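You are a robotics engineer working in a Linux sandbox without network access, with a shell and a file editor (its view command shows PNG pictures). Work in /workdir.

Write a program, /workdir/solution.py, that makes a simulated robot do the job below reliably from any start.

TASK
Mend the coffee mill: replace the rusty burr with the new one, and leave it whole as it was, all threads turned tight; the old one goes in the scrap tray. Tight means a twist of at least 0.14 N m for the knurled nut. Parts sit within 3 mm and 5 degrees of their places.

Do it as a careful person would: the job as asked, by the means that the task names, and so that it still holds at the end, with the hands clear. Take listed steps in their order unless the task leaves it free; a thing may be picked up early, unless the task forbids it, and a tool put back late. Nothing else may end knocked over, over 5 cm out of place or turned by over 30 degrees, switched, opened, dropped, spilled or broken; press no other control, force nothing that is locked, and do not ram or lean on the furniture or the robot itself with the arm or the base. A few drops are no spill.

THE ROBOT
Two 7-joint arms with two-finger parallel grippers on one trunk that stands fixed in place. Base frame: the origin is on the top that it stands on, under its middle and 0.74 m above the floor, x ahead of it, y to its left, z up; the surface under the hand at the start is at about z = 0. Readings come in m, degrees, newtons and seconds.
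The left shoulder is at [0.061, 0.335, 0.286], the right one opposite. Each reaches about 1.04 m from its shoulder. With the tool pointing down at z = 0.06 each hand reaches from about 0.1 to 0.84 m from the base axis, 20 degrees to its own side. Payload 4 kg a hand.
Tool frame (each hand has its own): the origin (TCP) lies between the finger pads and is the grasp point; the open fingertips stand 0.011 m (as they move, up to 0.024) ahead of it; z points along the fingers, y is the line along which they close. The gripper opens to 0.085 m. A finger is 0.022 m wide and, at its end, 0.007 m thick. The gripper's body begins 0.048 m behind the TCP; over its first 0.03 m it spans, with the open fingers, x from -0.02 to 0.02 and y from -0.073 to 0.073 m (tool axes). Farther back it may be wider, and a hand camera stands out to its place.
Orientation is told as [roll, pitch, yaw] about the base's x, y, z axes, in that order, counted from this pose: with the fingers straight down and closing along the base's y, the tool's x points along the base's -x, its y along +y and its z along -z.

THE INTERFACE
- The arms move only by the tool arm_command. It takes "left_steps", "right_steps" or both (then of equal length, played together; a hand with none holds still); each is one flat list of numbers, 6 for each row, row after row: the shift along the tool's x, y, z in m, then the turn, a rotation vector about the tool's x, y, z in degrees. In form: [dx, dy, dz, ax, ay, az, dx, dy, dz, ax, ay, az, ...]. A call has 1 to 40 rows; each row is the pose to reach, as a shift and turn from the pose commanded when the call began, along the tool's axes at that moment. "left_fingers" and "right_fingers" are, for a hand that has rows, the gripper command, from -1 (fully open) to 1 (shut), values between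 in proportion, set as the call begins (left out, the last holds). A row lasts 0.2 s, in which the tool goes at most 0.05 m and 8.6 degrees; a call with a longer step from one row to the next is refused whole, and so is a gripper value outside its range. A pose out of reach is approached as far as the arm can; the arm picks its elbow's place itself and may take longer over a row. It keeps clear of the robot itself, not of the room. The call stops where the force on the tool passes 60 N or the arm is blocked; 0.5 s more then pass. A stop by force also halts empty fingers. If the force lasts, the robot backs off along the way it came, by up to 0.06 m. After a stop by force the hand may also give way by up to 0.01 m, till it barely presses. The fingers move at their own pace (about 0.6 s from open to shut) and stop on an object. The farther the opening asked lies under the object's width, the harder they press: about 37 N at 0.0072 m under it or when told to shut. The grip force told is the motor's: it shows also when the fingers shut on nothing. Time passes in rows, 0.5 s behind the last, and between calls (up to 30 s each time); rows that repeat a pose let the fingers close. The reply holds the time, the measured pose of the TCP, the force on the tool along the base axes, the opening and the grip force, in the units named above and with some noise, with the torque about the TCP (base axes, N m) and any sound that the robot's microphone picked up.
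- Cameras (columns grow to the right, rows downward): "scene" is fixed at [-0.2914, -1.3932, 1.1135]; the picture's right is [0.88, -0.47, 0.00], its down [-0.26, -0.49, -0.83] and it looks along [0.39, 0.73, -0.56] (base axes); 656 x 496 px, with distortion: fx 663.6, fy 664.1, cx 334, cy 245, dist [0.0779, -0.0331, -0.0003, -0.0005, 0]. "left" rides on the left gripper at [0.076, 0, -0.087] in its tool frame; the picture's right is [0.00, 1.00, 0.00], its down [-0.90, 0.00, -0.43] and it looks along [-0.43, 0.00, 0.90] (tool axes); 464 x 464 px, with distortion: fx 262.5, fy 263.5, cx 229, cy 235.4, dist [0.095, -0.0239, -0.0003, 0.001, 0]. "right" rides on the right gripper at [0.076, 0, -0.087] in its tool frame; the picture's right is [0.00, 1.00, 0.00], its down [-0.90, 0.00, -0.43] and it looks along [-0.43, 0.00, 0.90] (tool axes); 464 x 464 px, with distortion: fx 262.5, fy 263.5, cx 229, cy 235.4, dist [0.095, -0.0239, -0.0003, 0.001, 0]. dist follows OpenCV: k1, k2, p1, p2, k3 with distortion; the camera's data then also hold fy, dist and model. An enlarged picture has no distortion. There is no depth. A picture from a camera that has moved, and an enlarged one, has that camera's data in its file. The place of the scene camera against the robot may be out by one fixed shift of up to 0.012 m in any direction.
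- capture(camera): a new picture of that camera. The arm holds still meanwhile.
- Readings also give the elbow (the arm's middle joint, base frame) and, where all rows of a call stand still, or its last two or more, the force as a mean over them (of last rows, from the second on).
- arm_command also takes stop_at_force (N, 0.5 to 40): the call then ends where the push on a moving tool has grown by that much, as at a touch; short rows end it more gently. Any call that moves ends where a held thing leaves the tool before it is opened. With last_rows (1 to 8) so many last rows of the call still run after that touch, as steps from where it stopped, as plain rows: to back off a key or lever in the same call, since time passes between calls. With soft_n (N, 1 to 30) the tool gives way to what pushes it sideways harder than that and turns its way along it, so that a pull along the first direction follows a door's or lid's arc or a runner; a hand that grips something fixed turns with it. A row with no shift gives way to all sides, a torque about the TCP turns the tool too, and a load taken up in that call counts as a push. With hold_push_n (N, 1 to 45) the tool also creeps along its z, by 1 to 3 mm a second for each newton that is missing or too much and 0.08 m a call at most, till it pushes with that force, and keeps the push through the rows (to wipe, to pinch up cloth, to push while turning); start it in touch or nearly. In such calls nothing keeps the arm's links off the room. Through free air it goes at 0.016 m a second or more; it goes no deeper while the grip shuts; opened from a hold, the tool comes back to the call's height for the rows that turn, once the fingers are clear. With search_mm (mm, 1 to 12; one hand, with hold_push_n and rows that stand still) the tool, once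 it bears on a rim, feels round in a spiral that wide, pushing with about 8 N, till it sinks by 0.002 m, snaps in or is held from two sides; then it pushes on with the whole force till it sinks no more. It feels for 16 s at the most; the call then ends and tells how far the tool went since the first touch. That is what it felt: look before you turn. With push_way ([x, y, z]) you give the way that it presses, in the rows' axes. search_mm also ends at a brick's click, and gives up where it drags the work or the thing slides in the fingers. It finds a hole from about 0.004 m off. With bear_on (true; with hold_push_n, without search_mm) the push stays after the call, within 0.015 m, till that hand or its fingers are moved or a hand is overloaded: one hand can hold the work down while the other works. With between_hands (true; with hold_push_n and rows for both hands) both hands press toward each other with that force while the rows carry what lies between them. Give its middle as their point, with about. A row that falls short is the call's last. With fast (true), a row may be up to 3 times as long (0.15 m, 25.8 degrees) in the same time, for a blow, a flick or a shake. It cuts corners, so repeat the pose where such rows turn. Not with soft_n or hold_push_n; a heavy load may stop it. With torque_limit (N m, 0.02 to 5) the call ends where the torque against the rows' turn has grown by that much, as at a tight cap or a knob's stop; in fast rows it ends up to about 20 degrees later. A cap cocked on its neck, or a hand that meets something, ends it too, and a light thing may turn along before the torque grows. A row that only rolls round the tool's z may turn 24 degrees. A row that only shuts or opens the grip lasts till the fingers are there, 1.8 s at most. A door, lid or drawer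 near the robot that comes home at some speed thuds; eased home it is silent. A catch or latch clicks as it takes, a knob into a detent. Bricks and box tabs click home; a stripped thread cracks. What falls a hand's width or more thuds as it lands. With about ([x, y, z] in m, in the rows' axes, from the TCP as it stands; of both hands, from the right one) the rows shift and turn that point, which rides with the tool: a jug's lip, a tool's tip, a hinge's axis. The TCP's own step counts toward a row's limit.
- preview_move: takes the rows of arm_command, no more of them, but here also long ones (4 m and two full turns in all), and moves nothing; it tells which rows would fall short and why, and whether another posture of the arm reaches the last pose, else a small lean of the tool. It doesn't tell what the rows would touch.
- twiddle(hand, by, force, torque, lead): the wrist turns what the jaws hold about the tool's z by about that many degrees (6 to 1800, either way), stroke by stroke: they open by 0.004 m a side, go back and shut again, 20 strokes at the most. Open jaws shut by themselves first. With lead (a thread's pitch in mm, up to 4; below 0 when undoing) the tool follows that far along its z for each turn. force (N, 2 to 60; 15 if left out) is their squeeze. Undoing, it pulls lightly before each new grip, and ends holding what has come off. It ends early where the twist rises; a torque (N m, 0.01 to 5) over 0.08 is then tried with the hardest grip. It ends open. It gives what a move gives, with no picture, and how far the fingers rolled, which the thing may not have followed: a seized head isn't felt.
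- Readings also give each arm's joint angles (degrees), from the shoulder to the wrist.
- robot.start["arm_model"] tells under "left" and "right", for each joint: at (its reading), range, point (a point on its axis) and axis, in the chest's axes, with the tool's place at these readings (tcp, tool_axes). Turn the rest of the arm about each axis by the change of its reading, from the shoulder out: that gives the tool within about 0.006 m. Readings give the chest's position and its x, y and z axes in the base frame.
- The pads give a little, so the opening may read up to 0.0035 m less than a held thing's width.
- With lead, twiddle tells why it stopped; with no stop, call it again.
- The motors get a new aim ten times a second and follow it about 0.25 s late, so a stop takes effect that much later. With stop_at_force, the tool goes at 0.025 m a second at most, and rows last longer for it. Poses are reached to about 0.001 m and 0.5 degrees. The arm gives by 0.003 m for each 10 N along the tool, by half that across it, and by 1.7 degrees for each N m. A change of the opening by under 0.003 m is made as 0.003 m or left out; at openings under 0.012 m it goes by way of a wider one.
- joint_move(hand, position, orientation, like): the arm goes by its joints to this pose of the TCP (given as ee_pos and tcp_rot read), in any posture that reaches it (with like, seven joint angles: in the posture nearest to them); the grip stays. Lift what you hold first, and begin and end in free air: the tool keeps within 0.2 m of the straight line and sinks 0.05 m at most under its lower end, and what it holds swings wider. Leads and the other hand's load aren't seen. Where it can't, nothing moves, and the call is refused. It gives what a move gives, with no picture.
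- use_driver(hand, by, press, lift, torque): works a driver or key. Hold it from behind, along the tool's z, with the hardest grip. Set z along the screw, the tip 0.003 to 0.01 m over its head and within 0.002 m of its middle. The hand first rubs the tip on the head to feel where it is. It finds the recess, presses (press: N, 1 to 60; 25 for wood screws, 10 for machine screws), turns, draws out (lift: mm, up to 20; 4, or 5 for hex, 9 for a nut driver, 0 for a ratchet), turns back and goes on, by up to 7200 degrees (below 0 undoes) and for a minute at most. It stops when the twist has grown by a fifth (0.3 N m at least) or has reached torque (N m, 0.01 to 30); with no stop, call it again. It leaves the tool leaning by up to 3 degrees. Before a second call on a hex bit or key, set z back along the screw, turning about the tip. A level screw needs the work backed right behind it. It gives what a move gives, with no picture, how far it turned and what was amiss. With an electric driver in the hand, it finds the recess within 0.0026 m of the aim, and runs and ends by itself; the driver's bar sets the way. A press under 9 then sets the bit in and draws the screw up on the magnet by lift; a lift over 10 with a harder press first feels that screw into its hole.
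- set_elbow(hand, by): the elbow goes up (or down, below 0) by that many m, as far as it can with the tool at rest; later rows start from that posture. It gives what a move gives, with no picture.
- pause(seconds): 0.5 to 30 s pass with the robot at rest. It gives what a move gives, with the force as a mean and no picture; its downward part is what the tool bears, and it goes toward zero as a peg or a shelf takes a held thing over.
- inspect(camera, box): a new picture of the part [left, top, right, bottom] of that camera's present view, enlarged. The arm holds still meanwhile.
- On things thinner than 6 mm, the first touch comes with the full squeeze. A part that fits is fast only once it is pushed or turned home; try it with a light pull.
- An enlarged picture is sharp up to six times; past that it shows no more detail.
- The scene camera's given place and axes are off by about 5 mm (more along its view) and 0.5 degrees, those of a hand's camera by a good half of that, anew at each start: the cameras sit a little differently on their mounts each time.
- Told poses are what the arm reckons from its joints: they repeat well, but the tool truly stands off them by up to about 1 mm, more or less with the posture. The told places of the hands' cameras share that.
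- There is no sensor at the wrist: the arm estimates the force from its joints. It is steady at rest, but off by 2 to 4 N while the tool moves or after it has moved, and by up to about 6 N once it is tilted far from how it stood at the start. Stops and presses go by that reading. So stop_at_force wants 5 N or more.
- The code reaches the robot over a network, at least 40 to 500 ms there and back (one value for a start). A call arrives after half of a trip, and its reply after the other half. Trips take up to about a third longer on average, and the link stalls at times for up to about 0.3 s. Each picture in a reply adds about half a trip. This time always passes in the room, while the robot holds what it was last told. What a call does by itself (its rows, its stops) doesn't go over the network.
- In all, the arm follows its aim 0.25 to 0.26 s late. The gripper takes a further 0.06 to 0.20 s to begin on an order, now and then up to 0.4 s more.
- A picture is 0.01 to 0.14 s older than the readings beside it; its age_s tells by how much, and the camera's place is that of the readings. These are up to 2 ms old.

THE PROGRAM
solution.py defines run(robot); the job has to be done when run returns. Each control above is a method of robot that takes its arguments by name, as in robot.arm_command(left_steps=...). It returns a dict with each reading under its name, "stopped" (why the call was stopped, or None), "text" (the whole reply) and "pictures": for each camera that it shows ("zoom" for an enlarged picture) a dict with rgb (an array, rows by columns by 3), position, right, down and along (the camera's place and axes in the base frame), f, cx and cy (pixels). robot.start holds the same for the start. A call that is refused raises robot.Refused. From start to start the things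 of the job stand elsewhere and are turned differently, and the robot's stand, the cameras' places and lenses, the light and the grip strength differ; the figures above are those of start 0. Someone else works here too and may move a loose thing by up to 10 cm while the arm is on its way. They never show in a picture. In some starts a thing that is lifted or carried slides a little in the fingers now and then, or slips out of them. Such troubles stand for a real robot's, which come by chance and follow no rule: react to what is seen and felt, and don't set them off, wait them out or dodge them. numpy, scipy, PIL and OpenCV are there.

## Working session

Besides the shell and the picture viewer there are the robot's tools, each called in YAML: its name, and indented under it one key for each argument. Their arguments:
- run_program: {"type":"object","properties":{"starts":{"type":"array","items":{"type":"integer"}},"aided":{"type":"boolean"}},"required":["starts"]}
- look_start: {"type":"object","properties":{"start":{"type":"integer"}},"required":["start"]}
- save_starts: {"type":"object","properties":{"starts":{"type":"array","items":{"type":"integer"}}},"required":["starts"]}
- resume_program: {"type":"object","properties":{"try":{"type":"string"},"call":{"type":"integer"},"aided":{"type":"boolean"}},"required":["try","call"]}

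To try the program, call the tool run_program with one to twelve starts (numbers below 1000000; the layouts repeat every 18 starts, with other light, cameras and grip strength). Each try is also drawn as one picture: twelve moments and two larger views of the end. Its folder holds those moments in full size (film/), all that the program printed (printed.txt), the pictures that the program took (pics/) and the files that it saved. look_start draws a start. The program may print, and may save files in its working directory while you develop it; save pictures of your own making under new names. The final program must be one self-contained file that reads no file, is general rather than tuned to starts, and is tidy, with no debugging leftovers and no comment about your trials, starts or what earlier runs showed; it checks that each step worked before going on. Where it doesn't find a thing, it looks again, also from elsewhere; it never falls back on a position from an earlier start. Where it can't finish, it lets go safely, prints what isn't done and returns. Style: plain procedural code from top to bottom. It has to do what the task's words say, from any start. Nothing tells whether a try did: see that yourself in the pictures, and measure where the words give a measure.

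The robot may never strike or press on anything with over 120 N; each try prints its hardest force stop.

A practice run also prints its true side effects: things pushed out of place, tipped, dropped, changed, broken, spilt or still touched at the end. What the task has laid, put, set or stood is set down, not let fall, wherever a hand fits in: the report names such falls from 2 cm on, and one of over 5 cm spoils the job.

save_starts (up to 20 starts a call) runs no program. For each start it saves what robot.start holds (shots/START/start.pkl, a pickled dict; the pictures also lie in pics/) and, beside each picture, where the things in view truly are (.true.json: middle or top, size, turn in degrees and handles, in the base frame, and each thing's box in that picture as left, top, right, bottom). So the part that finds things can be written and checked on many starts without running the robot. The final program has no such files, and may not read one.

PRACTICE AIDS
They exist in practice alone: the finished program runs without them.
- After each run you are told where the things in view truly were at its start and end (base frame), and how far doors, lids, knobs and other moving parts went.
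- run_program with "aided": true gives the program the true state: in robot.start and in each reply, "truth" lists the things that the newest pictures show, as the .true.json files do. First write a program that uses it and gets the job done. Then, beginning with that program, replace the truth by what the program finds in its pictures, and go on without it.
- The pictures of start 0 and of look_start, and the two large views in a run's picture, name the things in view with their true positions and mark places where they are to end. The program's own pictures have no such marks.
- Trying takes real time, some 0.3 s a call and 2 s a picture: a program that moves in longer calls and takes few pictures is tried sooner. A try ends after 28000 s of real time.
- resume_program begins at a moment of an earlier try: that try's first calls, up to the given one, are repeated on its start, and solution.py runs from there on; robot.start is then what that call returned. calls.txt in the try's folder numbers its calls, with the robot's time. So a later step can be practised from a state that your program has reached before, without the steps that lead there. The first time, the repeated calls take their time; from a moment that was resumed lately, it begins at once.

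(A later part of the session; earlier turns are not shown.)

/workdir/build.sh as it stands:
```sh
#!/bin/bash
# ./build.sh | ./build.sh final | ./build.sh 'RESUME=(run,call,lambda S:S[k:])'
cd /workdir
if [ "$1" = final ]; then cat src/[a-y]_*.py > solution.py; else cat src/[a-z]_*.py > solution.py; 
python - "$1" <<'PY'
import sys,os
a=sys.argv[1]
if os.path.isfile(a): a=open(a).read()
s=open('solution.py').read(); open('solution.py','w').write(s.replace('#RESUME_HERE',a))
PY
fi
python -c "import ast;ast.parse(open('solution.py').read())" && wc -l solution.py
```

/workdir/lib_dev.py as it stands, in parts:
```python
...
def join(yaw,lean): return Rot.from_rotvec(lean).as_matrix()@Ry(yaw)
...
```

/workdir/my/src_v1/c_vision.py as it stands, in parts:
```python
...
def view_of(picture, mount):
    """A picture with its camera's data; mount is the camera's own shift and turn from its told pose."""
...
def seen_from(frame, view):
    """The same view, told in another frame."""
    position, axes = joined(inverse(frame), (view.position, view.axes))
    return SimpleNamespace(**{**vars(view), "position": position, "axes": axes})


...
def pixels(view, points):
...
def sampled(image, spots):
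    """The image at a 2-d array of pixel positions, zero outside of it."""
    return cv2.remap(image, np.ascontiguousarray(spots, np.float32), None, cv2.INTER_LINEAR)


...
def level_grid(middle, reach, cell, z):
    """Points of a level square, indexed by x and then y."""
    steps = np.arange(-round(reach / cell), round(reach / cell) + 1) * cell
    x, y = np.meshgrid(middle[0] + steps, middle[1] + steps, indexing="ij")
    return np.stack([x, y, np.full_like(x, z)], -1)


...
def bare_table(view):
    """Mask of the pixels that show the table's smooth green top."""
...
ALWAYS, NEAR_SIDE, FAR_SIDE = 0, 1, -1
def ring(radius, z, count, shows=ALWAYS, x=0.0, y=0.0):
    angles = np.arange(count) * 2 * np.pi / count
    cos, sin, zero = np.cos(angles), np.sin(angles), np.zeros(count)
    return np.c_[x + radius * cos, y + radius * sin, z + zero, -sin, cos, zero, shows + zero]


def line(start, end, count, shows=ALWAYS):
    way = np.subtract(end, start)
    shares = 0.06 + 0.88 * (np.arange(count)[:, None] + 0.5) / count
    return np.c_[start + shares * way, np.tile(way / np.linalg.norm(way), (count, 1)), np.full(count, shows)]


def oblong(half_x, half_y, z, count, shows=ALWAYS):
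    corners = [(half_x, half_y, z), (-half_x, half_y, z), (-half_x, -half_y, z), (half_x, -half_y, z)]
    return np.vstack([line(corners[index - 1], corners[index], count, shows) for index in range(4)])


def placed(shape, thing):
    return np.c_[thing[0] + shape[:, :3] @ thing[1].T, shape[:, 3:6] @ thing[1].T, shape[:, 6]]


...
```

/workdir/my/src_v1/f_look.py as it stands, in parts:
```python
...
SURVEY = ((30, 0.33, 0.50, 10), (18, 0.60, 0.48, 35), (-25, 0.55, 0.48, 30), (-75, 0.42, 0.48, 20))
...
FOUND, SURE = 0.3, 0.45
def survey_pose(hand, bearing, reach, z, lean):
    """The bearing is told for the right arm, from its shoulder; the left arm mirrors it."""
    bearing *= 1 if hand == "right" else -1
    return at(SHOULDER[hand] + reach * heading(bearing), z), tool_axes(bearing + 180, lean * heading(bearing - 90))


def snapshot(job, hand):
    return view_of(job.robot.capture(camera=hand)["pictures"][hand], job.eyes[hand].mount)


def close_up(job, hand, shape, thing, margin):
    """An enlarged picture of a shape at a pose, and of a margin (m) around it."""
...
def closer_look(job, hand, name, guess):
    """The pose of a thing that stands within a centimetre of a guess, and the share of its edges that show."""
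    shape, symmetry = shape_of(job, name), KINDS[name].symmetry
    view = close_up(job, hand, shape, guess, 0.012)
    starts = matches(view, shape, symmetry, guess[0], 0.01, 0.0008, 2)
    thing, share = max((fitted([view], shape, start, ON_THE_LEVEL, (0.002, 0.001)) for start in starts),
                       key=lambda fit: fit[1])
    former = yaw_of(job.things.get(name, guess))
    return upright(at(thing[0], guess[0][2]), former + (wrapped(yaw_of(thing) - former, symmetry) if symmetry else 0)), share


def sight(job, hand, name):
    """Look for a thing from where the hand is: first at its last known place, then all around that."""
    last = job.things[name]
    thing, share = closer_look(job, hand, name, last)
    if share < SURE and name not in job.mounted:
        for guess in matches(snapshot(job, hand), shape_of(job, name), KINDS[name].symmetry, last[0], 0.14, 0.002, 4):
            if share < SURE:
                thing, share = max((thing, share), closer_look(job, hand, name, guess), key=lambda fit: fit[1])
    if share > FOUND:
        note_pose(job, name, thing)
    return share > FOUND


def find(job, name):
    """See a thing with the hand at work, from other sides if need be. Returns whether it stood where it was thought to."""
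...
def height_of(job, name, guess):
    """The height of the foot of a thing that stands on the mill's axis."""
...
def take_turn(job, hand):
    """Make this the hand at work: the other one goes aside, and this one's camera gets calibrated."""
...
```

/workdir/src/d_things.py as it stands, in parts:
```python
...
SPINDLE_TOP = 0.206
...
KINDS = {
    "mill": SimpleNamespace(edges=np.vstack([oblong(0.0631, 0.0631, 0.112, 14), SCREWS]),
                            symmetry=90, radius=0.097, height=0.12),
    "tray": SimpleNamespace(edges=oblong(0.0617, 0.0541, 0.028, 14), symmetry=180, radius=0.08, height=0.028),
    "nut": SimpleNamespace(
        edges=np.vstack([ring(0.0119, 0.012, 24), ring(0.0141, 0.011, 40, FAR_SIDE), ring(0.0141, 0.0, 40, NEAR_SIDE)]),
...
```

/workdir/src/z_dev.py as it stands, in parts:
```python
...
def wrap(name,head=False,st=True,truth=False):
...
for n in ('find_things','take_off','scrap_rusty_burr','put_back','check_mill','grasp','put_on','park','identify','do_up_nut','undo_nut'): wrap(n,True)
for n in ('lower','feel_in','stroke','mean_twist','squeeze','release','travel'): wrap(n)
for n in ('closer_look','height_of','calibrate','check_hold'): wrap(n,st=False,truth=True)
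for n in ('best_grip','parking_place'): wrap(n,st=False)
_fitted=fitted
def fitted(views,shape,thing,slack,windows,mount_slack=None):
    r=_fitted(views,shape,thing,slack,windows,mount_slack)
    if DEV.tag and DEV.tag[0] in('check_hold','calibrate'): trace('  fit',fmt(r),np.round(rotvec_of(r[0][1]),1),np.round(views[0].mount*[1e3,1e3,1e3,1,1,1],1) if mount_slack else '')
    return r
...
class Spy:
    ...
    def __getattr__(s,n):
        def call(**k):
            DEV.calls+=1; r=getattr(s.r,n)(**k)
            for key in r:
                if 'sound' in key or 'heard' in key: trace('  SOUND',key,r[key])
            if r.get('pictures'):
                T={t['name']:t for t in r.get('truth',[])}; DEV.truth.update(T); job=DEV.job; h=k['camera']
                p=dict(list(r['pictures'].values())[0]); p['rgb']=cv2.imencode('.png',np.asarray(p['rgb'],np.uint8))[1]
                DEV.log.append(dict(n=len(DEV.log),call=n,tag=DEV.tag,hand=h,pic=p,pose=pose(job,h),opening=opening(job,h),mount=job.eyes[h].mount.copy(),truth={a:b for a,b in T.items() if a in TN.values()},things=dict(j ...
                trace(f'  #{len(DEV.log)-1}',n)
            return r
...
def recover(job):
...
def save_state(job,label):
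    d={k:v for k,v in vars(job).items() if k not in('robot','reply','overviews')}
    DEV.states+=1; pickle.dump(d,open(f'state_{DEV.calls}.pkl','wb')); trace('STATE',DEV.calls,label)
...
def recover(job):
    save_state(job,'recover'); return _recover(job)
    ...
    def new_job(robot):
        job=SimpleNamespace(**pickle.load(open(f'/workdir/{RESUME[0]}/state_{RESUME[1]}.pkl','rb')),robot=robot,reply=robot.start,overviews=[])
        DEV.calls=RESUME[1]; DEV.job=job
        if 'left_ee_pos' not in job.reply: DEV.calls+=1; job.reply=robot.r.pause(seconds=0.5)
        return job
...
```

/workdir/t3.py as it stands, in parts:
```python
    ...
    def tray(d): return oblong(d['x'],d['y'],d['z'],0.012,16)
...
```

```bash
cd /workdir && cat > src/a_head.py <<'EOF'
"""Mend the coffee mill: nut, crank and hopper off, burrs swapped, all put back and the nut turned tight."""
from types import SimpleNamespace

import cv2
import numpy as np
from scipy import ndimage, sparse, spatial
from scipy.sparse.csgraph import dijkstra
from scipy.spatial.transform import Rotation

# ---------------------------------------------------------------- the robot (m, degrees)

HANDS = ("left", "right")
SHOULDER = {"left": np.array([0.061, 0.335, 0.286]), "right": np.array([0.061, -0.335, 0.286])}
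UPPER_ARM, FOREARM, WRIST_TO_TCP = 0.421, 0.314, 0.309
FULL_OPENING, FINGERTIP = 0.085, 0.024
FINGERS_DOWN = np.diag([-1.0, 1.0, -1.0])
ORIGIN, UP = np.zeros(3), np.array([0.0, 0.0, 1.0])
TRAVEL_Z, LOOK_Z = 0.38, 0.34
EASY = 0.03
TRIES = 5


class Unfinished(Exception):
    """A step could not be done."""


class Slipped(Unfinished):
    """A part has left the fingers."""

EOF
cat > src/b_motion.py <<'EOF'

# ---------------------------------------------------------------- poses
# A pose is a pair of place and axes. Most of these functions also take whole arrays of poses.

def length(vectors):
    return np.linalg.norm(vectors, axis=-1)


def turned(rotvec):
    rotvec = np.array(rotvec, float)
    return Rotation.from_rotvec(rotvec.reshape(-1, 3), degrees=True).as_matrix().reshape(rotvec.shape + (3,))


def rotvec_of(matrix):
    return Rotation.from_matrix(matrix).as_rotvec(degrees=True)


def heading(angle):
    return np.stack([np.cos(np.radians(angle)), np.sin(np.radians(angle)), 0.0 * angle], -1)


def wrapped(angle, period=360.0):
    return (angle + period / 2) % period - period / 2


def at(place, z):
    return np.array([place[0], place[1], z])


def apart(place, other):
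    return length((place - other)[..., :2])


def upright(place, yaw):
    return np.array(place, float), turned(np.multiply.outer(yaw, UP))


def yaw_of(thing):
    return np.degrees(np.arctan2(thing[1][..., 1, 0], thing[1][..., 0, 0]))


def tilt_of(thing):
    """The angle between a pose's z and the vertical, whichever way it points."""
    return np.degrees(np.arccos(np.minimum(np.abs(thing[1][..., 2, 2]), 1)))


def joined(frame, inner):
    """A pose told in a frame, as seen from outside of that frame."""
    return frame[0] + (frame[1] @ inner[0][..., None])[..., 0], frame[1] @ inner[1]


def inverse(frame):
    return -frame[1].T @ frame[0], frame[1].T


def spun(thing, angle):
    return joined(thing, upright(ORIGIN, angle))


def raised(thing, height):
    return thing[0] + height * UP, thing[1]


def backed(tool, distance):
    return tool[0] - distance * tool[1][..., 2], tool[1]


def stacked(poses):
    return np.array([place for place, _ in poses]), np.array([axes for _, axes in poses])


def azimuth(hand, place):
    return np.degrees(np.arctan2(place[..., 1] - SHOULDER[hand][1], place[..., 0] - SHOULDER[hand][0]))


def tool_axes(yaw, lean=ORIGIN):
    """Fingers down, turned by yaw about the vertical and then leant by a level rotation vector."""
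    return turned(lean) @ turned(np.multiply.outer(yaw, UP)) @ FINGERS_DOWN


def yaw_and_lean(axes):
    pivot = np.cross(-UP, axes[..., 2])
    lean = pivot * (np.degrees(np.arctan2(length(pivot), -axes[..., 2, 2])) / (length(pivot) + 1e-9))[..., None]
    level = turned(-lean) @ axes
    return np.degrees(np.arctan2(-level[..., 1, 0], -level[..., 0, 0])), lean


def wrist_turn(hand, place, axes):
    """The tool's yaw against the arm's plane: 180 has the camera outside, 0 and 360 are past the wrist's end."""
    return (yaw_and_lean(axes)[0] - azimuth(hand, place - WRIST_TO_TCP * axes[..., 2])) % 360


def arm_points(hand, place, axes):
    """Elbow and wrist of the arm with its elbow up."""
    shoulder, wrist = SHOULDER[hand], place - WRIST_TO_TCP * axes[..., 2]
    span = length(wrist - shoulder)[..., None]
    along = (wrist - shoulder) / span
    across = UP - along * along[..., 2:]
    foot = np.clip((UPPER_ARM ** 2 - FOREARM ** 2 + span ** 2) / (2 * span), 0, UPPER_ARM)
    return shoulder + foot * along + np.sqrt(UPPER_ARM ** 2 - foot ** 2) * across / length(across)[..., None], wrist


def overreach(hand, place, axes):
    """How far (m) a pose lies outside of what the arm reaches with ease; below 0 inside."""
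    elbow, wrist = arm_points(hand, place, axes)
    span = length(wrist - SHOULDER[hand])
    bend = np.degrees(np.arccos(np.clip(np.sum((wrist - elbow) * axes[..., 2], -1) / length(wrist - elbow), -1, 1)))
    return np.max([span - 0.710, 0.265 - span, 0.17 - apart(wrist, SHOULDER[hand]), (bend - 108) * 0.004], 0)


def eased(hand, place, axes):
    """The same axes, leant from or to the shoulder just as far as the place asks for."""
    leant = turned(np.outer(sorted(range(-30, 51, 2), key=abs), heading(azimuth(hand, place) - 90))) @ axes
    return leant[np.maximum(overreach(hand, place, leant), 0).argmin()]


def coordinates(hand, tool):
    """Place, yaw and lean of a tool pose in one row; between two such rows the wrist stays within its range."""
    yaw, lean = yaw_and_lean(tool[1])
    middle = azimuth(hand, tool[0] - WRIST_TO_TCP * tool[1][:, 2]) + 180
    return np.r_[tool[0], middle + wrapped(yaw - middle), lean]


def tool_at(rows):
    return rows[..., :3], tool_axes(rows[..., 3], rows[..., 4:])


def path_between(hand, start, goal, step=0.045, turn=8.0):
    """Poses on a straight line."""
    first, last = coordinates(hand, start), coordinates(hand, goal)
    count = int(max(length((last - first)[:3]) / step, length((last - first)[3:]) / turn)) + 1
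    return [tool_at(row) for row in np.linspace(first, last, count + 1)[1:]]


# ---------------------------------------------------------------- moves

def pose(job, hand):
    turn = Rotation.from_euler("xyz", job.reply[hand + "_tcp_rot"], degrees=True).as_matrix()
    return np.array(job.reply[hand + "_ee_pos"]), turn @ FINGERS_DOWN


def opening(job):
    return job.reply[job.hand + "_opening"]


def outcome(job):
    """Why the last move stopped early, or None. Raises Slipped if the fingers have lost their part."""
    if job.held and opening(job) < 0.002:
        raise Slipped(f"the {job.held} slipped out of the fingers")
    return job.reply["stopped"]


def play(job, hand, path, gap=None, **options):
    """Take the hand through a list of poses. Returns why the robot stopped early, or None."""
    if gap is not None:
        options[hand + "_fingers"] = float(np.clip(1 - 2 * gap / FULL_OPENING, -1, 1))
    for first in range(0, len(path), 40):
        place, axes = pose(job, hand)
        rows = [np.r_[(aim[0] - place) @ axes, rotvec_of(axes.T @ aim[1])] for aim in path[first:first + 40]]
        job.reply = job.robot.arm_command(**{hand + "_steps": np.ravel(rows).tolist()}, **options)
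        if job.reply["stopped"]:
            break
    if job.held and "left the tool" in (job.reply["stopped"] or ""):
        job.reply = job.robot.pause(seconds=0.5) | {"stopped": job.reply["stopped"]}
    return outcome(job)


def move(job, hand, place, axes=None, step=0.045, turn=8.0, wait=0, rest=0, **options):
    """A straight move, with rows at rest before (for the fingers) and after it."""
    start = pose(job, hand)
    path = path_between(hand, start, (place, start[1] if axes is None else axes), step, turn)
    return play(job, hand, [start] * wait + path + path[-1:] * rest, **options)


def swing(job, hand, place, axes):
    """Through free air by the joints, ending with the elbow up and the arm in one upright plane."""
    elbow, wrist = arm_points(hand, place, axes)
    bearing = azimuth(hand, wrist)
    slopes = [np.degrees(np.arctan2(link @ heading(bearing), link[2]))
              for link in (elbow - SHOULDER[hand], wrist - elbow, axes[:, 2])]
    mirror = 1 if hand == "right" else -1
    joints = [mirror * bearing, slopes[0], 0, slopes[1] - slopes[0], 0, (slopes[2] - slopes[1]) % 360,
              mirror * (wrist_turn(hand, place, axes) - 180)]
    angles = Rotation.from_matrix(axes @ FINGERS_DOWN).as_euler("xyz", degrees=True)
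    try:
        job.reply = job.robot.joint_move(hand=hand, position=place.tolist(), orientation=angles.tolist(),
                                         like=[float(joint) for joint in joints])
    except job.robot.Refused:
        return move(job, hand, place, axes)
    return outcome(job)


def check_arrival(job, hand, place, stopped):
    if stopped or length(pose(job, hand)[0] - place) > 0.02:
        raise Unfinished(f"the {hand} hand did not get to {np.round(place, 3)}: {stopped}")


def travel(job, hand, place, axes, height=TRAVEL_Z):
    """Up, across above everything, and down to the pose."""
    start, start_axes = pose(job, hand)
    stopped = None
    if start[2] < height - 0.01:
        stopped = move(job, hand, at(start, height), eased(hand, at(start, height), start_axes))
    above = at(place, max(place[2], height))
    stopped = stopped or swing(job, hand, above, eased(hand, above, axes))
    if place[2] < height:
        stopped = stopped or move(job, hand, place, axes)
    check_arrival(job, hand, place, stopped)

EOF
cat > src/e_room.py <<'EOF'

# ---------------------------------------------------------------- the room on the table

CHART_MIDDLE, CHART_REACH, CHART_CELL = np.array([0.35, 0.0, 0.0]), 0.8, 0.01
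CHART = level_grid(CHART_MIDDLE, CHART_REACH, CHART_CELL, 0)
CHART_LEVELS = np.arange(0, 0.33, 0.02)
TRUNK = [(-0.02, 0, 0.045, 0.8), (0.015, 0, 0.05, 0.15)]        # x, y, radius and top
HAND_BALLS = np.array(                                           # x, y, z and radius, in the tool's frame
    [(0, side * y, z, radius) for y, z, radius in ((0.024, 0.012, 0.012), (0.03, -0.016, 0.018), (0.045, -0.055, 0.027))
     for side in (-1, 1)]
    + [(0.068, y, -0.1, 0.032) for y in (-0.025, 0.025)]
    + [(0, 0, z, 0.048) for z in (-0.1, -0.15, -0.2, -0.25)] + [(0, 0, -WRIST_TO_TCP, 0.065)])
FINGER_BALLS = 4


def past_the_fingers(view):
    """Mask of the part of a plain picture that the open fingers leave free."""
    mask = np.zeros(view.rgb.shape[:2], np.float32)
    mask[3:275, 3:-3] = mask[275:430, 150:310] = 1
    return mask


def chart_room(job):
    """Chart where the table is bare, and how far each cell above it is from clutter. A cell counts as free air
    if the table shows through it or through one below it; the job's own things are left out."""
    masks = [bare_table(view) * past_the_fingers(view) for view in job.overviews]
    free = np.stack([np.max([sampled(mask, pixels(view, CHART + z * UP))
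                             for view, mask in zip(job.overviews, masks)], 0) for z in CHART_LEVELS], -1) > 0.5
    for name, thing in job.things.items():
        free[apart(CHART, thing[0]) < KINDS[name].radius + 0.015] = True
    job.bare = free[..., 0].copy()
    free = np.pad(np.cumsum(free, -1) > 0, ((0, 0), (0, 0), (0, 8)), constant_values=True)
    job.gaps = ndimage.distance_transform_edt(free, sampling=(CHART_CELL, CHART_CELL, CHART_LEVELS[1]))


def charted(chart, points):
    """What a flat or a solid chart holds at these points."""
    index = (points - CHART[0, 0]) / (CHART_CELL, CHART_CELL, CHART_LEVELS[1])
    return ndimage.map_coordinates(chart, np.moveaxis(index, -1, 0)[:chart.ndim], order=1, mode="nearest")


def columns(job, ignored):
    """The job's things as upright cylinders: x, y, radius and top."""
    return [(*(thing[0] + thing[1] @ (x, y, 0))[:2], radius, thing[0][2] + top)
            for name, thing in job.things.items() if name not in ignored
            for x, y, radius, top in job.kinds[name].columns]


def table_room(job, ignored):
    """Chart of how far each cell of the table is from anything that stands on it, and from its edge."""
    room = ndimage.distance_transform_edt(job.bare, sampling=CHART_CELL)
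    for x, y, radius, _ in columns(job, ignored):
        room = np.minimum(room, apart(CHART, np.array([x, y, 0])) - radius)
    return room


def clearance(job, hand, tool, ignored, load=()):
    """The least gap between the hand or forearm and anything around; load adds the balls of a held part."""
    elbow, wrist = arm_points(hand, *tool)
    balls = [(tool[0] + tool[1] @ ball[:3], ball[3]) for ball in [*HAND_BALLS, *load]]
    balls += [(middle, 0.05) for middle in np.linspace(wrist, elbow, 5)[1:]]
    middles, radii = np.stack([middle for middle, _ in balls], -2), np.array([radius for _, radius in balls])
    gaps = np.full(middles.shape[:-1], np.inf) if job.gaps is None else charted(job.gaps, middles)
    body = slice(FINGER_BALLS, len(HAND_BALLS))
    gaps[..., body] = np.minimum(gaps[..., body], middles[..., body, 2])
    robot = TRUNK + [(*SHOULDER[arm][:2], 0.06, 0.35 if arm == hand else 0.8) for arm in HANDS]
    for x, y, radius, top in robot + columns(job, ignored):
        beside = np.hypot(middles[..., 0] - x, middles[..., 1] - y) - radius
        gaps = np.minimum(gaps, np.hypot(np.maximum(beside, 0), np.maximum(middles[..., 2] - top, 0)))
    return (gaps - radii).min(-1)


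def ease(job, hand, tool, lift=0.0, ignored=()):
    """Rates a pose, and the way up from it, by the margin (m) that it leaves; EASY at best, below 0 it won't do."""
    twist = np.abs(wrist_turn(hand, *tool) - 180)
    margin = np.min([-overreach(hand, *tool), -overreach(hand, *raised(tool, lift)), 0.001 * (145 - twist),
                     clearance(job, hand, tool, ignored)], 0)
    return np.minimum(margin, EASY) - 2e-5 * twist


# ---------------------------------------------------------------- choosing hands, grips, places and ways

SPINS = np.arange(0, 360, 10)
CARRY_HEIGHT, WAY_CELL = 0.04, 0.025


def clear_height(place):
    """How far a part has to rise from a place to be in free air."""
    return max(SPINDLE_TOP + 0.015 - place[2], 0.01) if place[2] > 0.05 else CARRY_HEIGHT


def supports(job, place):
    """The things on or in which a part at this place stands."""
    if place[2] > 0.05:
        return {"mill"} | job.mounted
    return {"tray"} if apart(place, job.things["tray"][0]) < 0.05 else set()


def ease_with(job, hand, name, thing, grip):
    """Rates holding a part at poses that are all on the mill, all in the tray or all on the table."""
    place = thing[0].reshape(-1, 3)[0]
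    return ease(job, hand, joined(thing, grip), clear_height(place), {name} | supports(job, place))


def awkwardness(tool, former):
    """A little for a tool that leans, and for one that has to turn far from a former pose."""
    cosine = (np.sum(tool[1] * former[1], (-2, -1)) - 1) / 2
    return 4e-6 * tilt_of(tool) ** 2 + 4e-5 * np.degrees(np.arccos(np.clip(cosine, -1, 1)))


def best_grip(job, name, targets=None, grips=None):
    """The margin, the hand and its pose in the part's frame that best suit both where the part is
    and one of the poses to which it may go."""
    grips, options = grips or job.kinds[name].grips, []
    tools = joined(job.things[name], grips)
    for hand in HANDS:
        here = ease_with(job, hand, name, job.things[name], grips)
        there, awkward = np.full((1, len(here)), EASY), awkwardness(tools, tools)
        if targets:
            ends = targets[0][..., None, :], targets[1][:, None]
            there = ease_with(job, hand, name, ends, grips)
            awkward = awkward + awkwardness(joined(ends, grips), tools)
        margin = np.minimum(here, there)
        rating = margin + 0.1 * np.maximum(here, there) - awkward - 0.012 * (hand != job.hand)
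        end, index = np.unravel_index(rating.argmax(), rating.shape)
        options.append((rating[end, index], margin[end, index], hand, (grips[0][index], grips[1][index])))
    return max(options, key=lambda option: option[0])[1:]


def turns_of(thing, symmetry):
    """A pose at all its turns by multiples of symmetry."""
    return stacked([spun(thing, spin) for spin in SPINS[SPINS % max(symmetry, 1) == 0]])


def best_of(job, targets, cost=0.0):
    """The margin and the pose, of several, that is easiest to reach with the held part."""
    margin = ease_with(job, job.hand, job.held, targets, job.grip)
    index = np.argmax(margin - awkwardness(joined(targets, job.grip), pose(job, job.hand)) - cost)
    return margin[index], (targets[0][index], targets[1][index])


def parking_places(job, name, near):
    """Poses for a part on the bare table, away from all else and close to a place, with what each costs."""
    kind = job.kinds[name]
    spare = (table_room(job, {name}) - kind.radius)[::2, ::2].ravel()
    spots = CHART[::2, ::2].reshape(-1, 3)
    reach = apart(spots, SHOULDER[job.hand])
    cost = (0.2 * apart(spots, near) - np.minimum(spare, 0.06)) / 3
    chosen = [index for index in np.argsort(cost) if spare[index] > 0.015 and 0.27 < reach[index] < 0.7][:150]
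    if not chosen:
        raise Unfinished(f"there is no free place for the {name}")
    index, spin = (grid.ravel() for grid in np.meshgrid(chosen, SPINS[::2]))
    return upright(spots[index] - kind.middle * heading(spin), spin), cost[index]


def low_way(job, goal):
    """Poses that take the held part to a tool pose: low, over the bare table, and clear of everything.
    None if there is no such way."""
    hand, start = job.hand, pose(job, job.hand)
    outline = placed(job.kinds[job.held].hull, inverse(job.grip))[:, :3]
    hang = max(-(outline @ start[1][2]).min(), -(outline @ goal[1][2]).min())
    low, high = np.minimum(start[0], goal[0]) - 0.3, np.maximum(start[0], goal[0]) + 0.3
    low[2], high[2] = CARRY_HEIGHT + hang, 0.36 + hang
    grid = np.meshgrid(*[np.arange(*limits, WAY_CELL) for limits in zip(low, high)])
    places = np.vstack([start[0], goal[0], np.stack(grid, -1).reshape(-1, 3)])
    share = length(places - start[0]) / (length(places - start[0]) + length(places - goal[0]) + 1e-9)
    first, last = coordinates(hand, start), coordinates(hand, goal)
    rows = np.c_[places, first[3:] + np.outer(share, (last - first)[3:])]
    tools = tool_at(rows)
    load = [np.r_[point, 0.003] for point in outline[::len(outline) // 16]]
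    margin = np.minimum(clearance(job, hand, tools, {job.held}, load), EASY - 2 * overreach(hand, *tools))
    exposure = 1 + 3 * np.exp(-np.maximum(charted(table_room(job, {job.held}), places), 0) / 0.05)
    cost = 0.05 + np.abs(places[:, 2] - hang) * exposure + 0.1 * (np.maximum(EASY - margin, 0) / 0.01) ** 3
    one, other = spatial.cKDTree(places).query_pairs(1.8 * WAY_CELL, output_type="ndarray").T
    links = (length(places[one] - places[other]) + 1e-6) * (cost[one] + cost[other])
    graph = sparse.csr_matrix((links, (one, other)), shape=(len(places),) * 2)
    way, following = [0], dijkstra(graph, directed=False, indices=1, return_predecessors=True)[1]
    while way[-1] > 1 or len(way) == 1:
        way.append(following[way[-1]])
    if way[-1] != 1 or margin[way].min() < min(0.01, *margin[:2]) - 0.004:
        return None
    smooth = ndimage.gaussian_filter1d(rows[way], 0.7, axis=0, mode="nearest")
    stations = [start] + [tool_at(row) for row in smooth[1:-1]] + [goal]
    return [tool for pair in zip(stations, stations[1:]) for tool in path_between(hand, *pair)]


def viewpoints(job, hand, place):
    """Poses from which the hand's camera looks down on a place from different sides, the best first."""
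    tools = []
    for turn in (180, 90, 270):
        yaw = azimuth(hand, place) + turn
        spot = at(place, LOOK_Z) + 0.045 * heading(yaw)
        spot -= max(apart(spot, SHOULDER[hand]) - 0.85, 0) * heading(azimuth(hand, spot))
        tools.append((spot, eased(hand, spot, tool_axes(yaw))))
    return [tool for tool in tools if ease(job, hand, tool) > -0.01]
EOF
```

```text
(no output)
```

```bash
cd /workdir && python - <<'EOF'
def sub(f,a,b,cnt=1):
    s=open(f).read(); assert a in s,(f,a); open(f,'w').write(s.replace(a,b,cnt))
b='src/b_motion.py'
sub(b,'''    if job.held and "left the tool" in (job.reply["stopped"] or ""):
        job.reply = job.robot.pause(seconds=0.5) | {"stopped": job.reply["stopped"]}
''','')
sub(b,'if job.held and opening(job) < 0.002:','if job.held and (opening(job) < 0.002 or "left the tool" in str(job.reply["stopped"])):')
f='src/f_look.py'
sub(f,'shape, symmetry = shape_of(job, name), KINDS[name].symmetry','shape, symmetry = shape_of(job, name), job.kinds[name].symmetry')
sub(f,'shape_of(job, name), KINDS[name].symmetry, last[0], 0.14, 0.002, 4):','shape_of(job, name), job.kinds[name].symmetry, last[0], 0.14, 0.002, 4):')
sub('src/z_dev.py','opening=opening(job,h)',"opening=job.reply[h+'_opening']")
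sub('src/z_dev.py',"for n in ('best_grip','parking_place'): wrap(n,st=False)","wrap('best_of',st=False); wrap('carry')")
sub('src/z_dev.py',"'squeeze','release','travel'","'release','travel'")
sub('src/z_dev.py',"if k not in('robot','reply','overviews')}","if k not in('robot','reply','overviews','kinds')}")
sub('src/z_dev.py',"reply=robot.start,overviews=[])","reply=robot.start,overviews=[],kinds=dict(KINDS))")
EOF
cat > src/d_things.py <<'EOF'

# ---------------------------------------------------------------- the things
# A thing's frame stands in the middle of its foot. It is found by its edges and looks the same after a turn by
# symmetry (0: round). Its columns (x, y, radius, top) enclose it; from above it covers a radius around x = middle.
# Of a part, seat and entry are the heights of its foot on the mill when home and where it begins to go on;
# grips are the tool's possible poses in its frame, and width is what the fingers then read.

def grips_at(point, depth, leans, spins):
    """Tool poses with a point so far ahead of the TCP, at all these leans and turns about the part's z."""
    return stacked([joined(upright(ORIGIN, spin), backed((np.array(point), tool_axes(0, lean)), depth))
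                    for lean in leans for spin in spins])


def body(profile, x=0.0):
    """Rings round a turned body whose profile is told as radius and height."""
    return np.vstack([ring(radius, z, 12, ALWAYS, x) for radius, z in profile])


ALL_ROUND = range(0, 360, 10)
SPINDLE_TOP, TRAY_FLOOR = 0.206, 0.004
THREAD_PITCH, THREAD_TURNS, TIGHT = 0.001, 6.2, 0.14
SPINDLE = np.vstack([ring(0.002, SPINDLE_TOP, 24), ring(0.003, SPINDLE_TOP - 0.001, 24, FAR_SIDE)])
SCREWS = np.vstack([ring(0.0029, 0.1157, 8, ALWAYS, x, y) for x in (-0.0496, 0.0496) for y in (-0.0496, 0.0496)])
BURR_PROFILE = [(0.022, 0.0), (0.0116, 0.0235), (0.0093, 0.025), (0.0093, 0.068), (0.007, 0.082)]
NUT_PROFILE = [(0.014, 0.0), (0.014, 0.011), (0.009, 0.015), (0.003, 0.018)]
HOPPER_PROFILE = [(0.03, 0.0), (0.03, 0.027), (0.046, 0.045), (0.051, 0.062)]
KNOB_PROFILE = [(0.006, 0.011), (0.01, 0.028), (0.005, 0.038)]

MILL = SimpleNamespace(
    edges=np.vstack([oblong(0.0631, 0.0631, 0.112, 14), SCREWS]), symmetry=90, radius=0.097,
    columns=[(0, 0, 0.075, 0.12), (0, 0, 0.004, SPINDLE_TOP)]
    + [(x, y, 0.032, 0.12) for x in (-0.046, 0.046) for y in (-0.046, 0.046)])
TRAY = SimpleNamespace(edges=oblong(0.0617, 0.0541, 0.028, 14), symmetry=180, radius=0.08, columns=[(0, 0, 0.08, 0.028)])
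NUT = SimpleNamespace(
    edges=np.vstack([ring(0.0119, 0.012, 24), ring(0.0141, 0.011, 40, FAR_SIDE), ring(0.0141, 0.0, 40, NEAR_SIDE)]),
    symmetry=0, hull=body(NUT_PROFILE), columns=[(0, 0, 0.014, 0.018)], middle=0.0, radius=0.014,
    seat=0.196, entry=SPINDLE_TOP, grips=grips_at((0, 0, 0.002), FINGERTIP, [ORIGIN], ALL_ROUND), width=0.0278)
CRANK = SimpleNamespace(
    edges=np.vstack([oblong(0.0118, 0.0118, 0.0118, 8), oblong(0.0063, 0.0063, 0.0118, 6),
                     oblong(0.0118, 0.0118, 0.0, 6, NEAR_SIDE)]
                    + [line((0.012, y, 0.011), (0.07, y, 0.011), 16) for y in (-0.0084, 0.0084)]),
    symmetry=360, hull=np.vstack([oblong(0.012, 0.012, z, 4) for z in (0, 0.012)] + [body(KNOB_PROFILE, 0.087)]),
    columns=[(0, 0, 0.017, 0.012), (0.03, 0, 0.017, 0.012), (0.06, 0, 0.017, 0.012), (0.087, 0, 0.012, 0.038)],
    middle=0.043, radius=0.056, seat=0.183, entry=0.1935,
    grips=grips_at((0, 0, 0.002), FINGERTIP, [ORIGIN], (0, 180)), width=0.024)
HOPPER = SimpleNamespace(
    edges=np.vstack([ring(0.0509, 0.061, 56), ring(0.0488, 0.0625, 24), ring(0.0237, 0.0275, 28)]),
    symmetry=0, hull=body(HOPPER_PROFILE), columns=[(0, 0, 0.052, 0.063)], middle=0.0, radius=0.052,
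    seat=0.113, entry=0.122, grips=grips_at((0, -0.0507, 0.0725), 0, [(11.5, 0, 0)], ALL_ROUND), width=0.005)
BURR = SimpleNamespace(
    edges=np.vstack([ring(0.0035, 0.0803, 24), oblong(0.0059, 0.0059, 0.0803, 8), ring(0.0095, 0.0677, 20),
                     ring(0.0116, 0.0235, 20, NEAR_SIDE), ring(0.022, 0.0006, 40)]),
    symmetry=90, hull=body(BURR_PROFILE), columns=[(0, 0, 0.022, 0.024), (0, 0, 0.01, 0.082)], middle=0.0, radius=0.022,
    seat=0.113, entry=SPINDLE_TOP,
    grips=grips_at((0, 0, 0.065), 0, [(0, pitch, 0) for pitch in range(-24, 33, 4)], ALL_ROUND), width=0.0188)
KINDS = {"mill": MILL, "tray": TRAY, "nut": NUT, "crank": CRANK, "hopper": HOPPER, "rusty burr": BURR, "new burr": BURR}


def shape_of(job, name):
    """A thing's edges; the mill's depend on what is on it."""
    if name != "mill":
        return job.kinds[name].edges
    if "nut" not in job.mounted:
        return np.vstack([MILL.edges, SPINDLE])
    return np.vstack([MILL.edges] + [placed(part.edges, upright(part.seat * UP, 0)) for part in (HOPPER, NUT)])


def top_of(job, name):
    return job.things[name][0][2] + max(column[3] for column in job.kinds[name].columns)


def seat_of(job, name):
    """The pose that a part has on the whole mill."""
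    return joined(job.things["mill"], upright(KINDS[name].seat * UP, job.crank_turn))


def note_pose(job, name, thing):
    """Keep a thing's new pose; what is on the mill goes along with it."""
    if name == "mill":
        change = joined(thing, inverse(job.things["mill"]))
        job.things.update({part: joined(change, job.things[part]) for part in job.mounted & set(job.things)})
    job.things[name] = thing
EOF
cat > src/g_steps.py <<'EOF'

# ---------------------------------------------------------------- taking and placing

FINGER_PLAY = 0.018


def set_fingers(job, gap):
    play(job, job.hand, [pose(job, job.hand)], gap=gap)


def squeeze(job, name):
    """Grip as hard as the fingers can. Returns whether they then read the part's width."""
    set_fingers(job, 0.0)
    return abs(opening(job) - job.kinds[name].width) < 0.003


def rise(job, height, step=0.02, **options):
    return move(job, job.hand, *raised(pose(job, job.hand), height), step=step, **options)


def lower(job, tool, step=0.005):
    """Gently down to a pose, unless the hand is held up twice at one height. Returns the height that is left."""
    for _ in range(TRIES):
        before = pose(job, job.hand)[0][2]
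        if not move(job, job.hand, *tool, step=step, stop_at_force=8) or before - pose(job, job.hand)[0][2] < 0.002:
            break
    return pose(job, job.hand)[0][2] - tool[0][2]


def reach_for(job, name):
    """Bring the open fingers round a part, looking on the way. Returns False if it has moved or they are held up."""
    hand = job.hand
    place, axes = joined(job.things[name], job.grip)
    travel(job, hand, at(place, LOOK_Z), eased(hand, at(place, LOOK_Z), axes))
    if not find(job, name):
        return False
    place, axes = joined(job.things[name], job.grip)
    top = 0.222 if name in job.mounted else top_of(job, name)
    move(job, hand, at(place, top + 0.055), axes, gap=job.kinds[name].width + FINGER_PLAY, rest=1)
    if not find(job, name):
        return False
    tool = joined(job.things[name], job.grip)
    move(job, hand, at(tool[0], top + 0.03), tool[1])
    return lower(job, tool) < 0.003


def grasp(job, name, targets=None):
    """Close the fingers on a part where it stands, so that it can go to one of the targets."""
    for _ in range(TRIES):
        margin, hand, job.grip = best_grip(job, name, targets)
        if margin < -0.015:
            raise Unfinished(f"no hand can get at the {name}")
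        take_turn(job, hand)
        if reach_for(job, name):
            if squeeze(job, name):
                job.held = name
                return
            set_fingers(job, job.kinds[name].width + FINGER_PLAY)
    raise Unfinished(f"the {name} could not be gripped")


def held_pose(job):
    return joined(pose(job, job.hand), inverse(job.grip))


def check_hold(job):
    """See how the part sits in the fingers now."""
    kind, expected = job.kinds[job.held], held_pose(job)
    view = seen_from(expected, close_up(job, job.hand, kind.edges, expected, 0.008))
    slack = (0.003, 0.003, 0.003, 3, 3, 3 if kind.symmetry else 0.01)
    thing, share = fitted([view], kind.edges, upright(ORIGIN, 0), slack, (0.003, 0.0015, 0.0008))
    if share > FOUND and (length(thing[0]) > 0.0025 or tilt_of(thing) > 4):
        job.grip = joined(inverse(thing), job.grip)


def lift(job):
    """Draw the held part straight up into free air."""
    check_hold(job)
    rise(job, clear_height(job.things[job.held][0]), step=0.01)
    job.mounted.discard(job.held)


def carry(job, thing, z):
    """Bring the held part's foot to a height above a pose."""
    place, axes = joined((at(thing[0], z), thing[1]), job.grip)
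    goal = place, eased(job.hand, place, axes)
    way = low_way(job, goal)
    if way:
        check_arrival(job, job.hand, place, play(job, job.hand, way))
    else:
        travel(job, job.hand, *goal)


def release(job, height):
    """Let go of the held part and go straight up from it."""
    name = job.held
    thing = held_pose(job)
    job.things[name], job.held = upright(at(thing[0], height), yaw_of(thing)), None
    set_fingers(job, job.kinds[name].width + FINGER_PLAY)
    rise(job, 0.065)


def set_down(job, target):
    """Stand the held part at a pose below the hand, and see that it stands."""
    name = job.held
    move(job, job.hand, *joined(raised(target, CARRY_HEIGHT), job.grip), step=0.03)
    check_hold(job)
    move(job, job.hand, *joined(raised(target, 0.012), job.grip), step=0.015)
    if lower(job, joined(raised(target, -0.001), job.grip), step=0.003) > 0.006:
        raise Unfinished(f"the {name} was held up above the table")
    release(job, target[0][2])
    find(job, name)


def park(job):
    """Stand the held part on a place of the table, near the mill, that is seen to be bare."""
    for _ in range(TRIES):
        margin, target = best_of(job, *parking_places(job, job.held, job.things["mill"][0]))
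        if margin < 0:
            break
        carry(job, target, 0.15)
        view = snapshot(job, job.hand)
        footprint = placed(job.kinds[job.held].hull, target)[None, :, :3] * (1, 1, 0)
        if sampled(bare_table(view), pixels(view, footprint)).mean() > 0.5:
            return set_down(job, target)
        job.bare &= apart(CHART, target[0]) > 0.03
    raise Unfinished(f"no bare place was found for the {job.held}")


def feel_in(job):
    """Let the robot feel round for the hole with the held part."""
    tool = pose(job, job.hand)
    play(job, job.hand, [tool] * 3, hold_push_n=8, search_mm=3, push_way=(-tool[1][2]).tolist())


def put_on(job, symmetry, home):
    """Set the held part on the mill, with its foot at the height home."""
    name, kind = job.held, KINDS[job.held]
    for _ in range(TRIES):
        carry(job, best_of(job, turns_of(seat_of(job, name), symmetry))[1], SPINDLE_TOP + 0.045)
        if not find(job, "new burr" if name == "crank" else "mill"):
            continue
        check_hold(job)
        seat = best_of(job, turns_of(seat_of(job, name), symmetry))[1]
        if name == "crank":
            seat = spun(seat, wrapped(yaw_of(job.things["new burr"]) - yaw_of(seat), 90))
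        tool = joined((at(seat[0], home), seat[1]), job.grip)
        move(job, job.hand, *raised(tool, SPINDLE_TOP + 0.006 - home), step=0.02, rest=1)
        if lower(job, raised(tool, max(kind.entry - 0.008 - home, 0)), step=0.004) > 0.002:
            feel_in(job)
            tool = at(pose(job, job.hand)[0], tool[0][2]), tool[1]
        if held_pose(job)[0][2] < kind.entry - 0.002 and lower(job, raised(tool, -0.001)) < 0.003:
            check_hold(job)
            if held_pose(job)[0][2] < home + 0.0025:
                job.mounted.add(name)
                return
        rise(job, SPINDLE_TOP + 0.015 - held_pose(job)[0][2], step=0.01)
    raise Unfinished(f"the {name} did not go on")


# ---------------------------------------------------------------- the nut

STROKE, ROLL_STEP = 220, 13
NUT_GRIP = 0.002 + FINGERTIP


def roll(job, angle, wait=0, **options):
    """Turn the hand about its own axis alone; an angle above 0 is counterclockwise from above."""
    tool = pose(job, job.hand)
    angles = np.linspace(0, angle, int(abs(angle) / ROLL_STEP) + 2)[1:]
    return play(job, job.hand, [tool] * wait + [spun(tool, -part) for part in angles], **options)


def take_nut(job, turn, foot):
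    """Grip the nut on the spindle anew, with the wrist turned from its middle."""
    roll(job, 180 + turn - wrist_turn(job.hand, *pose(job, job.hand)), wait=3, gap=NUT.width + 0.012)
    axis = at(job.things["mill"][0], foot + NUT_GRIP)
    move(job, job.hand, axis, tool_axes(azimuth(job.hand, axis) + 180 + turn))
    if not squeeze(job, "nut"):
        raise Unfinished("the nut is not between the fingers")


def stroke(job, angle, foot, **options):
    """One stroke on the nut, whose foot is at about that height; an angle above 0 undoes it."""
    take_nut(job, -angle / 2, foot)
    return roll(job, angle, **options)


def mean_twist(job):
    """Turn the nut on in small steps; once it is home the pads slide round it. Returns the mean twist that takes."""
    take_nut(job, 30, NUT.seat)
    twists = []
    for _ in range(20):
        roll(job, -3)
        twists.append(job.reply[job.hand + "_wrist_torque"][2])
    return np.mean(twists)


def undo_nut(job):
    """Unscrew the nut; ends holding it just clear of the spindle."""
    grasp(job, "nut")
    for spare in (0.4, 1.6, 2.8, 4.0):
        job.held = None
        while job.nut_turns < THREAD_TURNS + spare:
            stroke(job, STROKE, NUT.seat + THREAD_PITCH * min(job.nut_turns, THREAD_TURNS - 0.4))
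            job.nut_turns += STROKE / 360
        job.held, job.things["nut"], start = "nut", held_pose(job), pose(job, job.hand)
        rise(job, 0.007, step=0.002, rest=2)
        if job.reply[job.hand + "_contact_force"][2] > -7 and height_of(job, "nut", held_pose(job)) > SPINDLE_TOP - 0.001:
            return
        lower(job, start, step=0.002)
    raise Unfinished("the nut does not come off")


def do_up_nut(job):
    """Screw the nut, which sits on the start of its thread, down and tight."""
    job.held, turns = None, 0.0
    while turns < 2 * THREAD_TURNS:
        foot = NUT.seat + THREAD_PITCH * max(THREAD_TURNS - turns, 0)
        stopped = stroke(job, -STROKE, foot, **({"hold_push_n": 5} if turns < 1.5 else {"torque_limit": 0.2}))
        turns += STROKE / 360
        if (stopped and turns > THREAD_TURNS - 2) or turns > THREAD_TURNS + 0.5:
            twist = mean_twist(job)
            if twist > TIGHT + 0.03:
                set_fingers(job, NUT.width + FINGER_PLAY)
                rise(job, 0.05)
                job.things["nut"] = seat_of(job, "nut")
                return twist
    raise Unfinished("the nut did not get tight")
EOF
cat > src/k_job.py <<'EOF'


# ---------------------------------------------------------------- the job

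def take_off(job, name):
    if name not in job.mounted:
        return
    if name == "nut":
        undo_nut(job)
    else:
        grasp(job, name)
    lift(job)
    park(job)


def tray_places(job):
    """Poses for the rusty burr in the middle of the tray."""
    places, axes = turns_of(raised(job.things["tray"], TRAY_FLOOR), 0)
    return places - job.kinds["rusty burr"].middle * axes[..., 0], axes


def scrap_rusty_burr(job):
    grasp(job, "rusty burr", tray_places(job))
    lift(job)
    for _ in range(TRIES):
        carry(job, best_of(job, tray_places(job))[1], 0.11)
        if find(job, "tray"):
            return set_down(job, best_of(job, tray_places(job))[1])
    raise Unfinished("the tray does not stay in its place")


def put_back(job, name):
    kind = KINDS[name]
    symmetry = {"nut": 0, "new burr": 90}.get(name, 360)
    grasp(job, name, turns_of(seat_of(job, name), symmetry))
    lift(job)
    put_on(job, symmetry, kind.seat + THREAD_PITCH * THREAD_TURNS * (name == "nut"))
    if name == "nut":
        job.twist = do_up_nut(job)
        return
    if name == "crank":
        roll(job, wrapped(yaw_of(seat_of(job, name)) - yaw_of(held_pose(job))))
    release(job, kind.seat)
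    find(job, name)


def check_mill(job):
    """Look the whole mill over from above."""
    travel(job, job.hand, *viewpoints(job, job.hand, job.things["mill"][0])[0], height=LOOK_Z)
    find(job, "mill")


def stand_back(job):
    travel(job, job.hand, *survey_pose(job.hand, *SURVEY[-1]))


STEPS = ([("find the things", find_things)]
         + [(f"take off the {name}", take_off, name) for name in ("nut", "crank", "hopper")]
         + [("put the rusty burr in the scrap tray", scrap_rusty_burr)]
         + [(f"put on the {name}", put_back, name) for name in ("new burr", "hopper", "crank", "nut")]
         + [("check the mill", check_mill), ("take the hand away", stand_back)])


def new_job(robot):
    job = SimpleNamespace(robot=robot, reply=robot.start, hand=None, held=None, grip=None, gaps=None, things={},
                          kinds=dict(KINDS), mounted={"nut", "crank", "hopper", "rusty burr"}, nut_turns=0.0,
                          calibrated=set(), eyes={}, overviews=[])
    for hand in HANDS:
        job.eyes[hand] = seen_from(pose(job, hand), view_of(robot.start["pictures"][hand], np.zeros(6)))
    return job


def do_step(job, step, *arguments):
    """Do a step; whenever a part slips out of the fingers, find it and begin the step anew."""
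    for _ in range(TRIES):
        try:
            return step(job, *arguments)
        except Slipped as slip:
            print(f"{slip}; looking for it")
            recover(job)
    raise Unfinished("a part keeps slipping out of the fingers")


def run(robot):
    job = new_job(robot)
    for index, (_, step, *arguments) in enumerate(STEPS):
        try:
            do_step(job, step, *arguments)
        except (Unfinished, robot.Refused) as trouble:
            print(f"Stopped: {trouble}. Not done: {'; '.join(step[0] for step in STEPS[index:])}.")
            return
    print(f"The mill is mended; its nut took a twist of {job.twist:.2f} N m.")
EOF
./build.sh; cat t2.py; cat data.py
```

```text
1336 solution.py
from dv import *
import time
L=logs(); cal=pickle.load(open('my/cal.pkl','rb'))
ims=[]
for s in L:
    vs=[V(l) for l in L[s]['log'] if l['tag']=='survey']; T=L[s]['T']; t0=time.time()
    job=SimpleNamespace(things={},mounted={"nut","crank","hopper","rusty burr"},hand=None,gaps=None,held=None,crank_turn=0)
    job.overviews=[V(l) for l in L[s]['log'] if l['tag'] in ('survey','mill','burr','tray')]; out=[]
    for k,t in (('mill',T['coffee mill']),('tray',T['handmill scrap']),('new burr',T['new burr'])):
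        p=t.get('centre',t.get('top')); P=likely_places(vs,k); d=[apart(q,p) for q in P]; out.append(int(np.argmin(d))); job.things[k]=upright(at(p,0),t['yaw'])
    job.things.update({n:seat_of(job,n) for n in job.mounted}); chart_room(job); H=(job.gaps==0).sum(-1); im=cv2.applyColorMap((H*15).astype(np.uint8),cv2.COLORMAP_JET); im[H==0]=0; ims.append(np.ascontiguousarray(im[::-1,::-1][18:133,23:138]))
    def rate(n,tg=None,sym=0):
        h,g=best_grip(job,n,tg,sym); job.hand=h; job.grip=g; job.held=n
        e=[ease_with(job,h,n,job.things[n],g)]+([ease_with(job,h,n,best_turn(job,tg,sym),g)] if tg else [])
        return f"{n[:3]} {h[0]} {np.linalg.norm(yaw_and_lean(g[1])[1]):.0f} {np.round(np.array(e)*1e3).astype(int)}"
    try:
        for n in ('nut','crank','hopper'):
            o=rate(n); job.mounted.discard(n); pk=parking_place(job); job.things[n]=pk; out.append(o+f" ({pk[0][0]:.2f},{pk[0][1]:.2f}) {ease_with(job,job.hand,n,pk,job.grip)*1e3:.0f}")
        tg=raised(job.things['tray'],TRAY_FLOOR); out.append(rate('rusty burr',tg)); job.things['rusty burr']=tg; job.mounted.clear()
        out.append(rate('new burr',seat_of(job,'new burr'),90))
    except Unfinished as e: out.append(repr(e))
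    print(s,*out,f'{time.time()-t0:.0f}s',sep=' | ')
mont.mont(ims,'my/a.png',6,300)
import pickle,glob,numpy as np
def logs(pats=('018','019','020')):
    out={}
    for p in pats:
        for d in sorted(glob.glob(f'/workdir/runs/{p}_start*')):
            try: out[int(d.split('start')[1])]=pickle.load(open(d+'/log.pkl','rb'))
            except FileNotFoundError: pass
    return dict(sorted(out.items()))
def bgr(l): return l['pic']['rgb'][:,:,::-1].copy()
```

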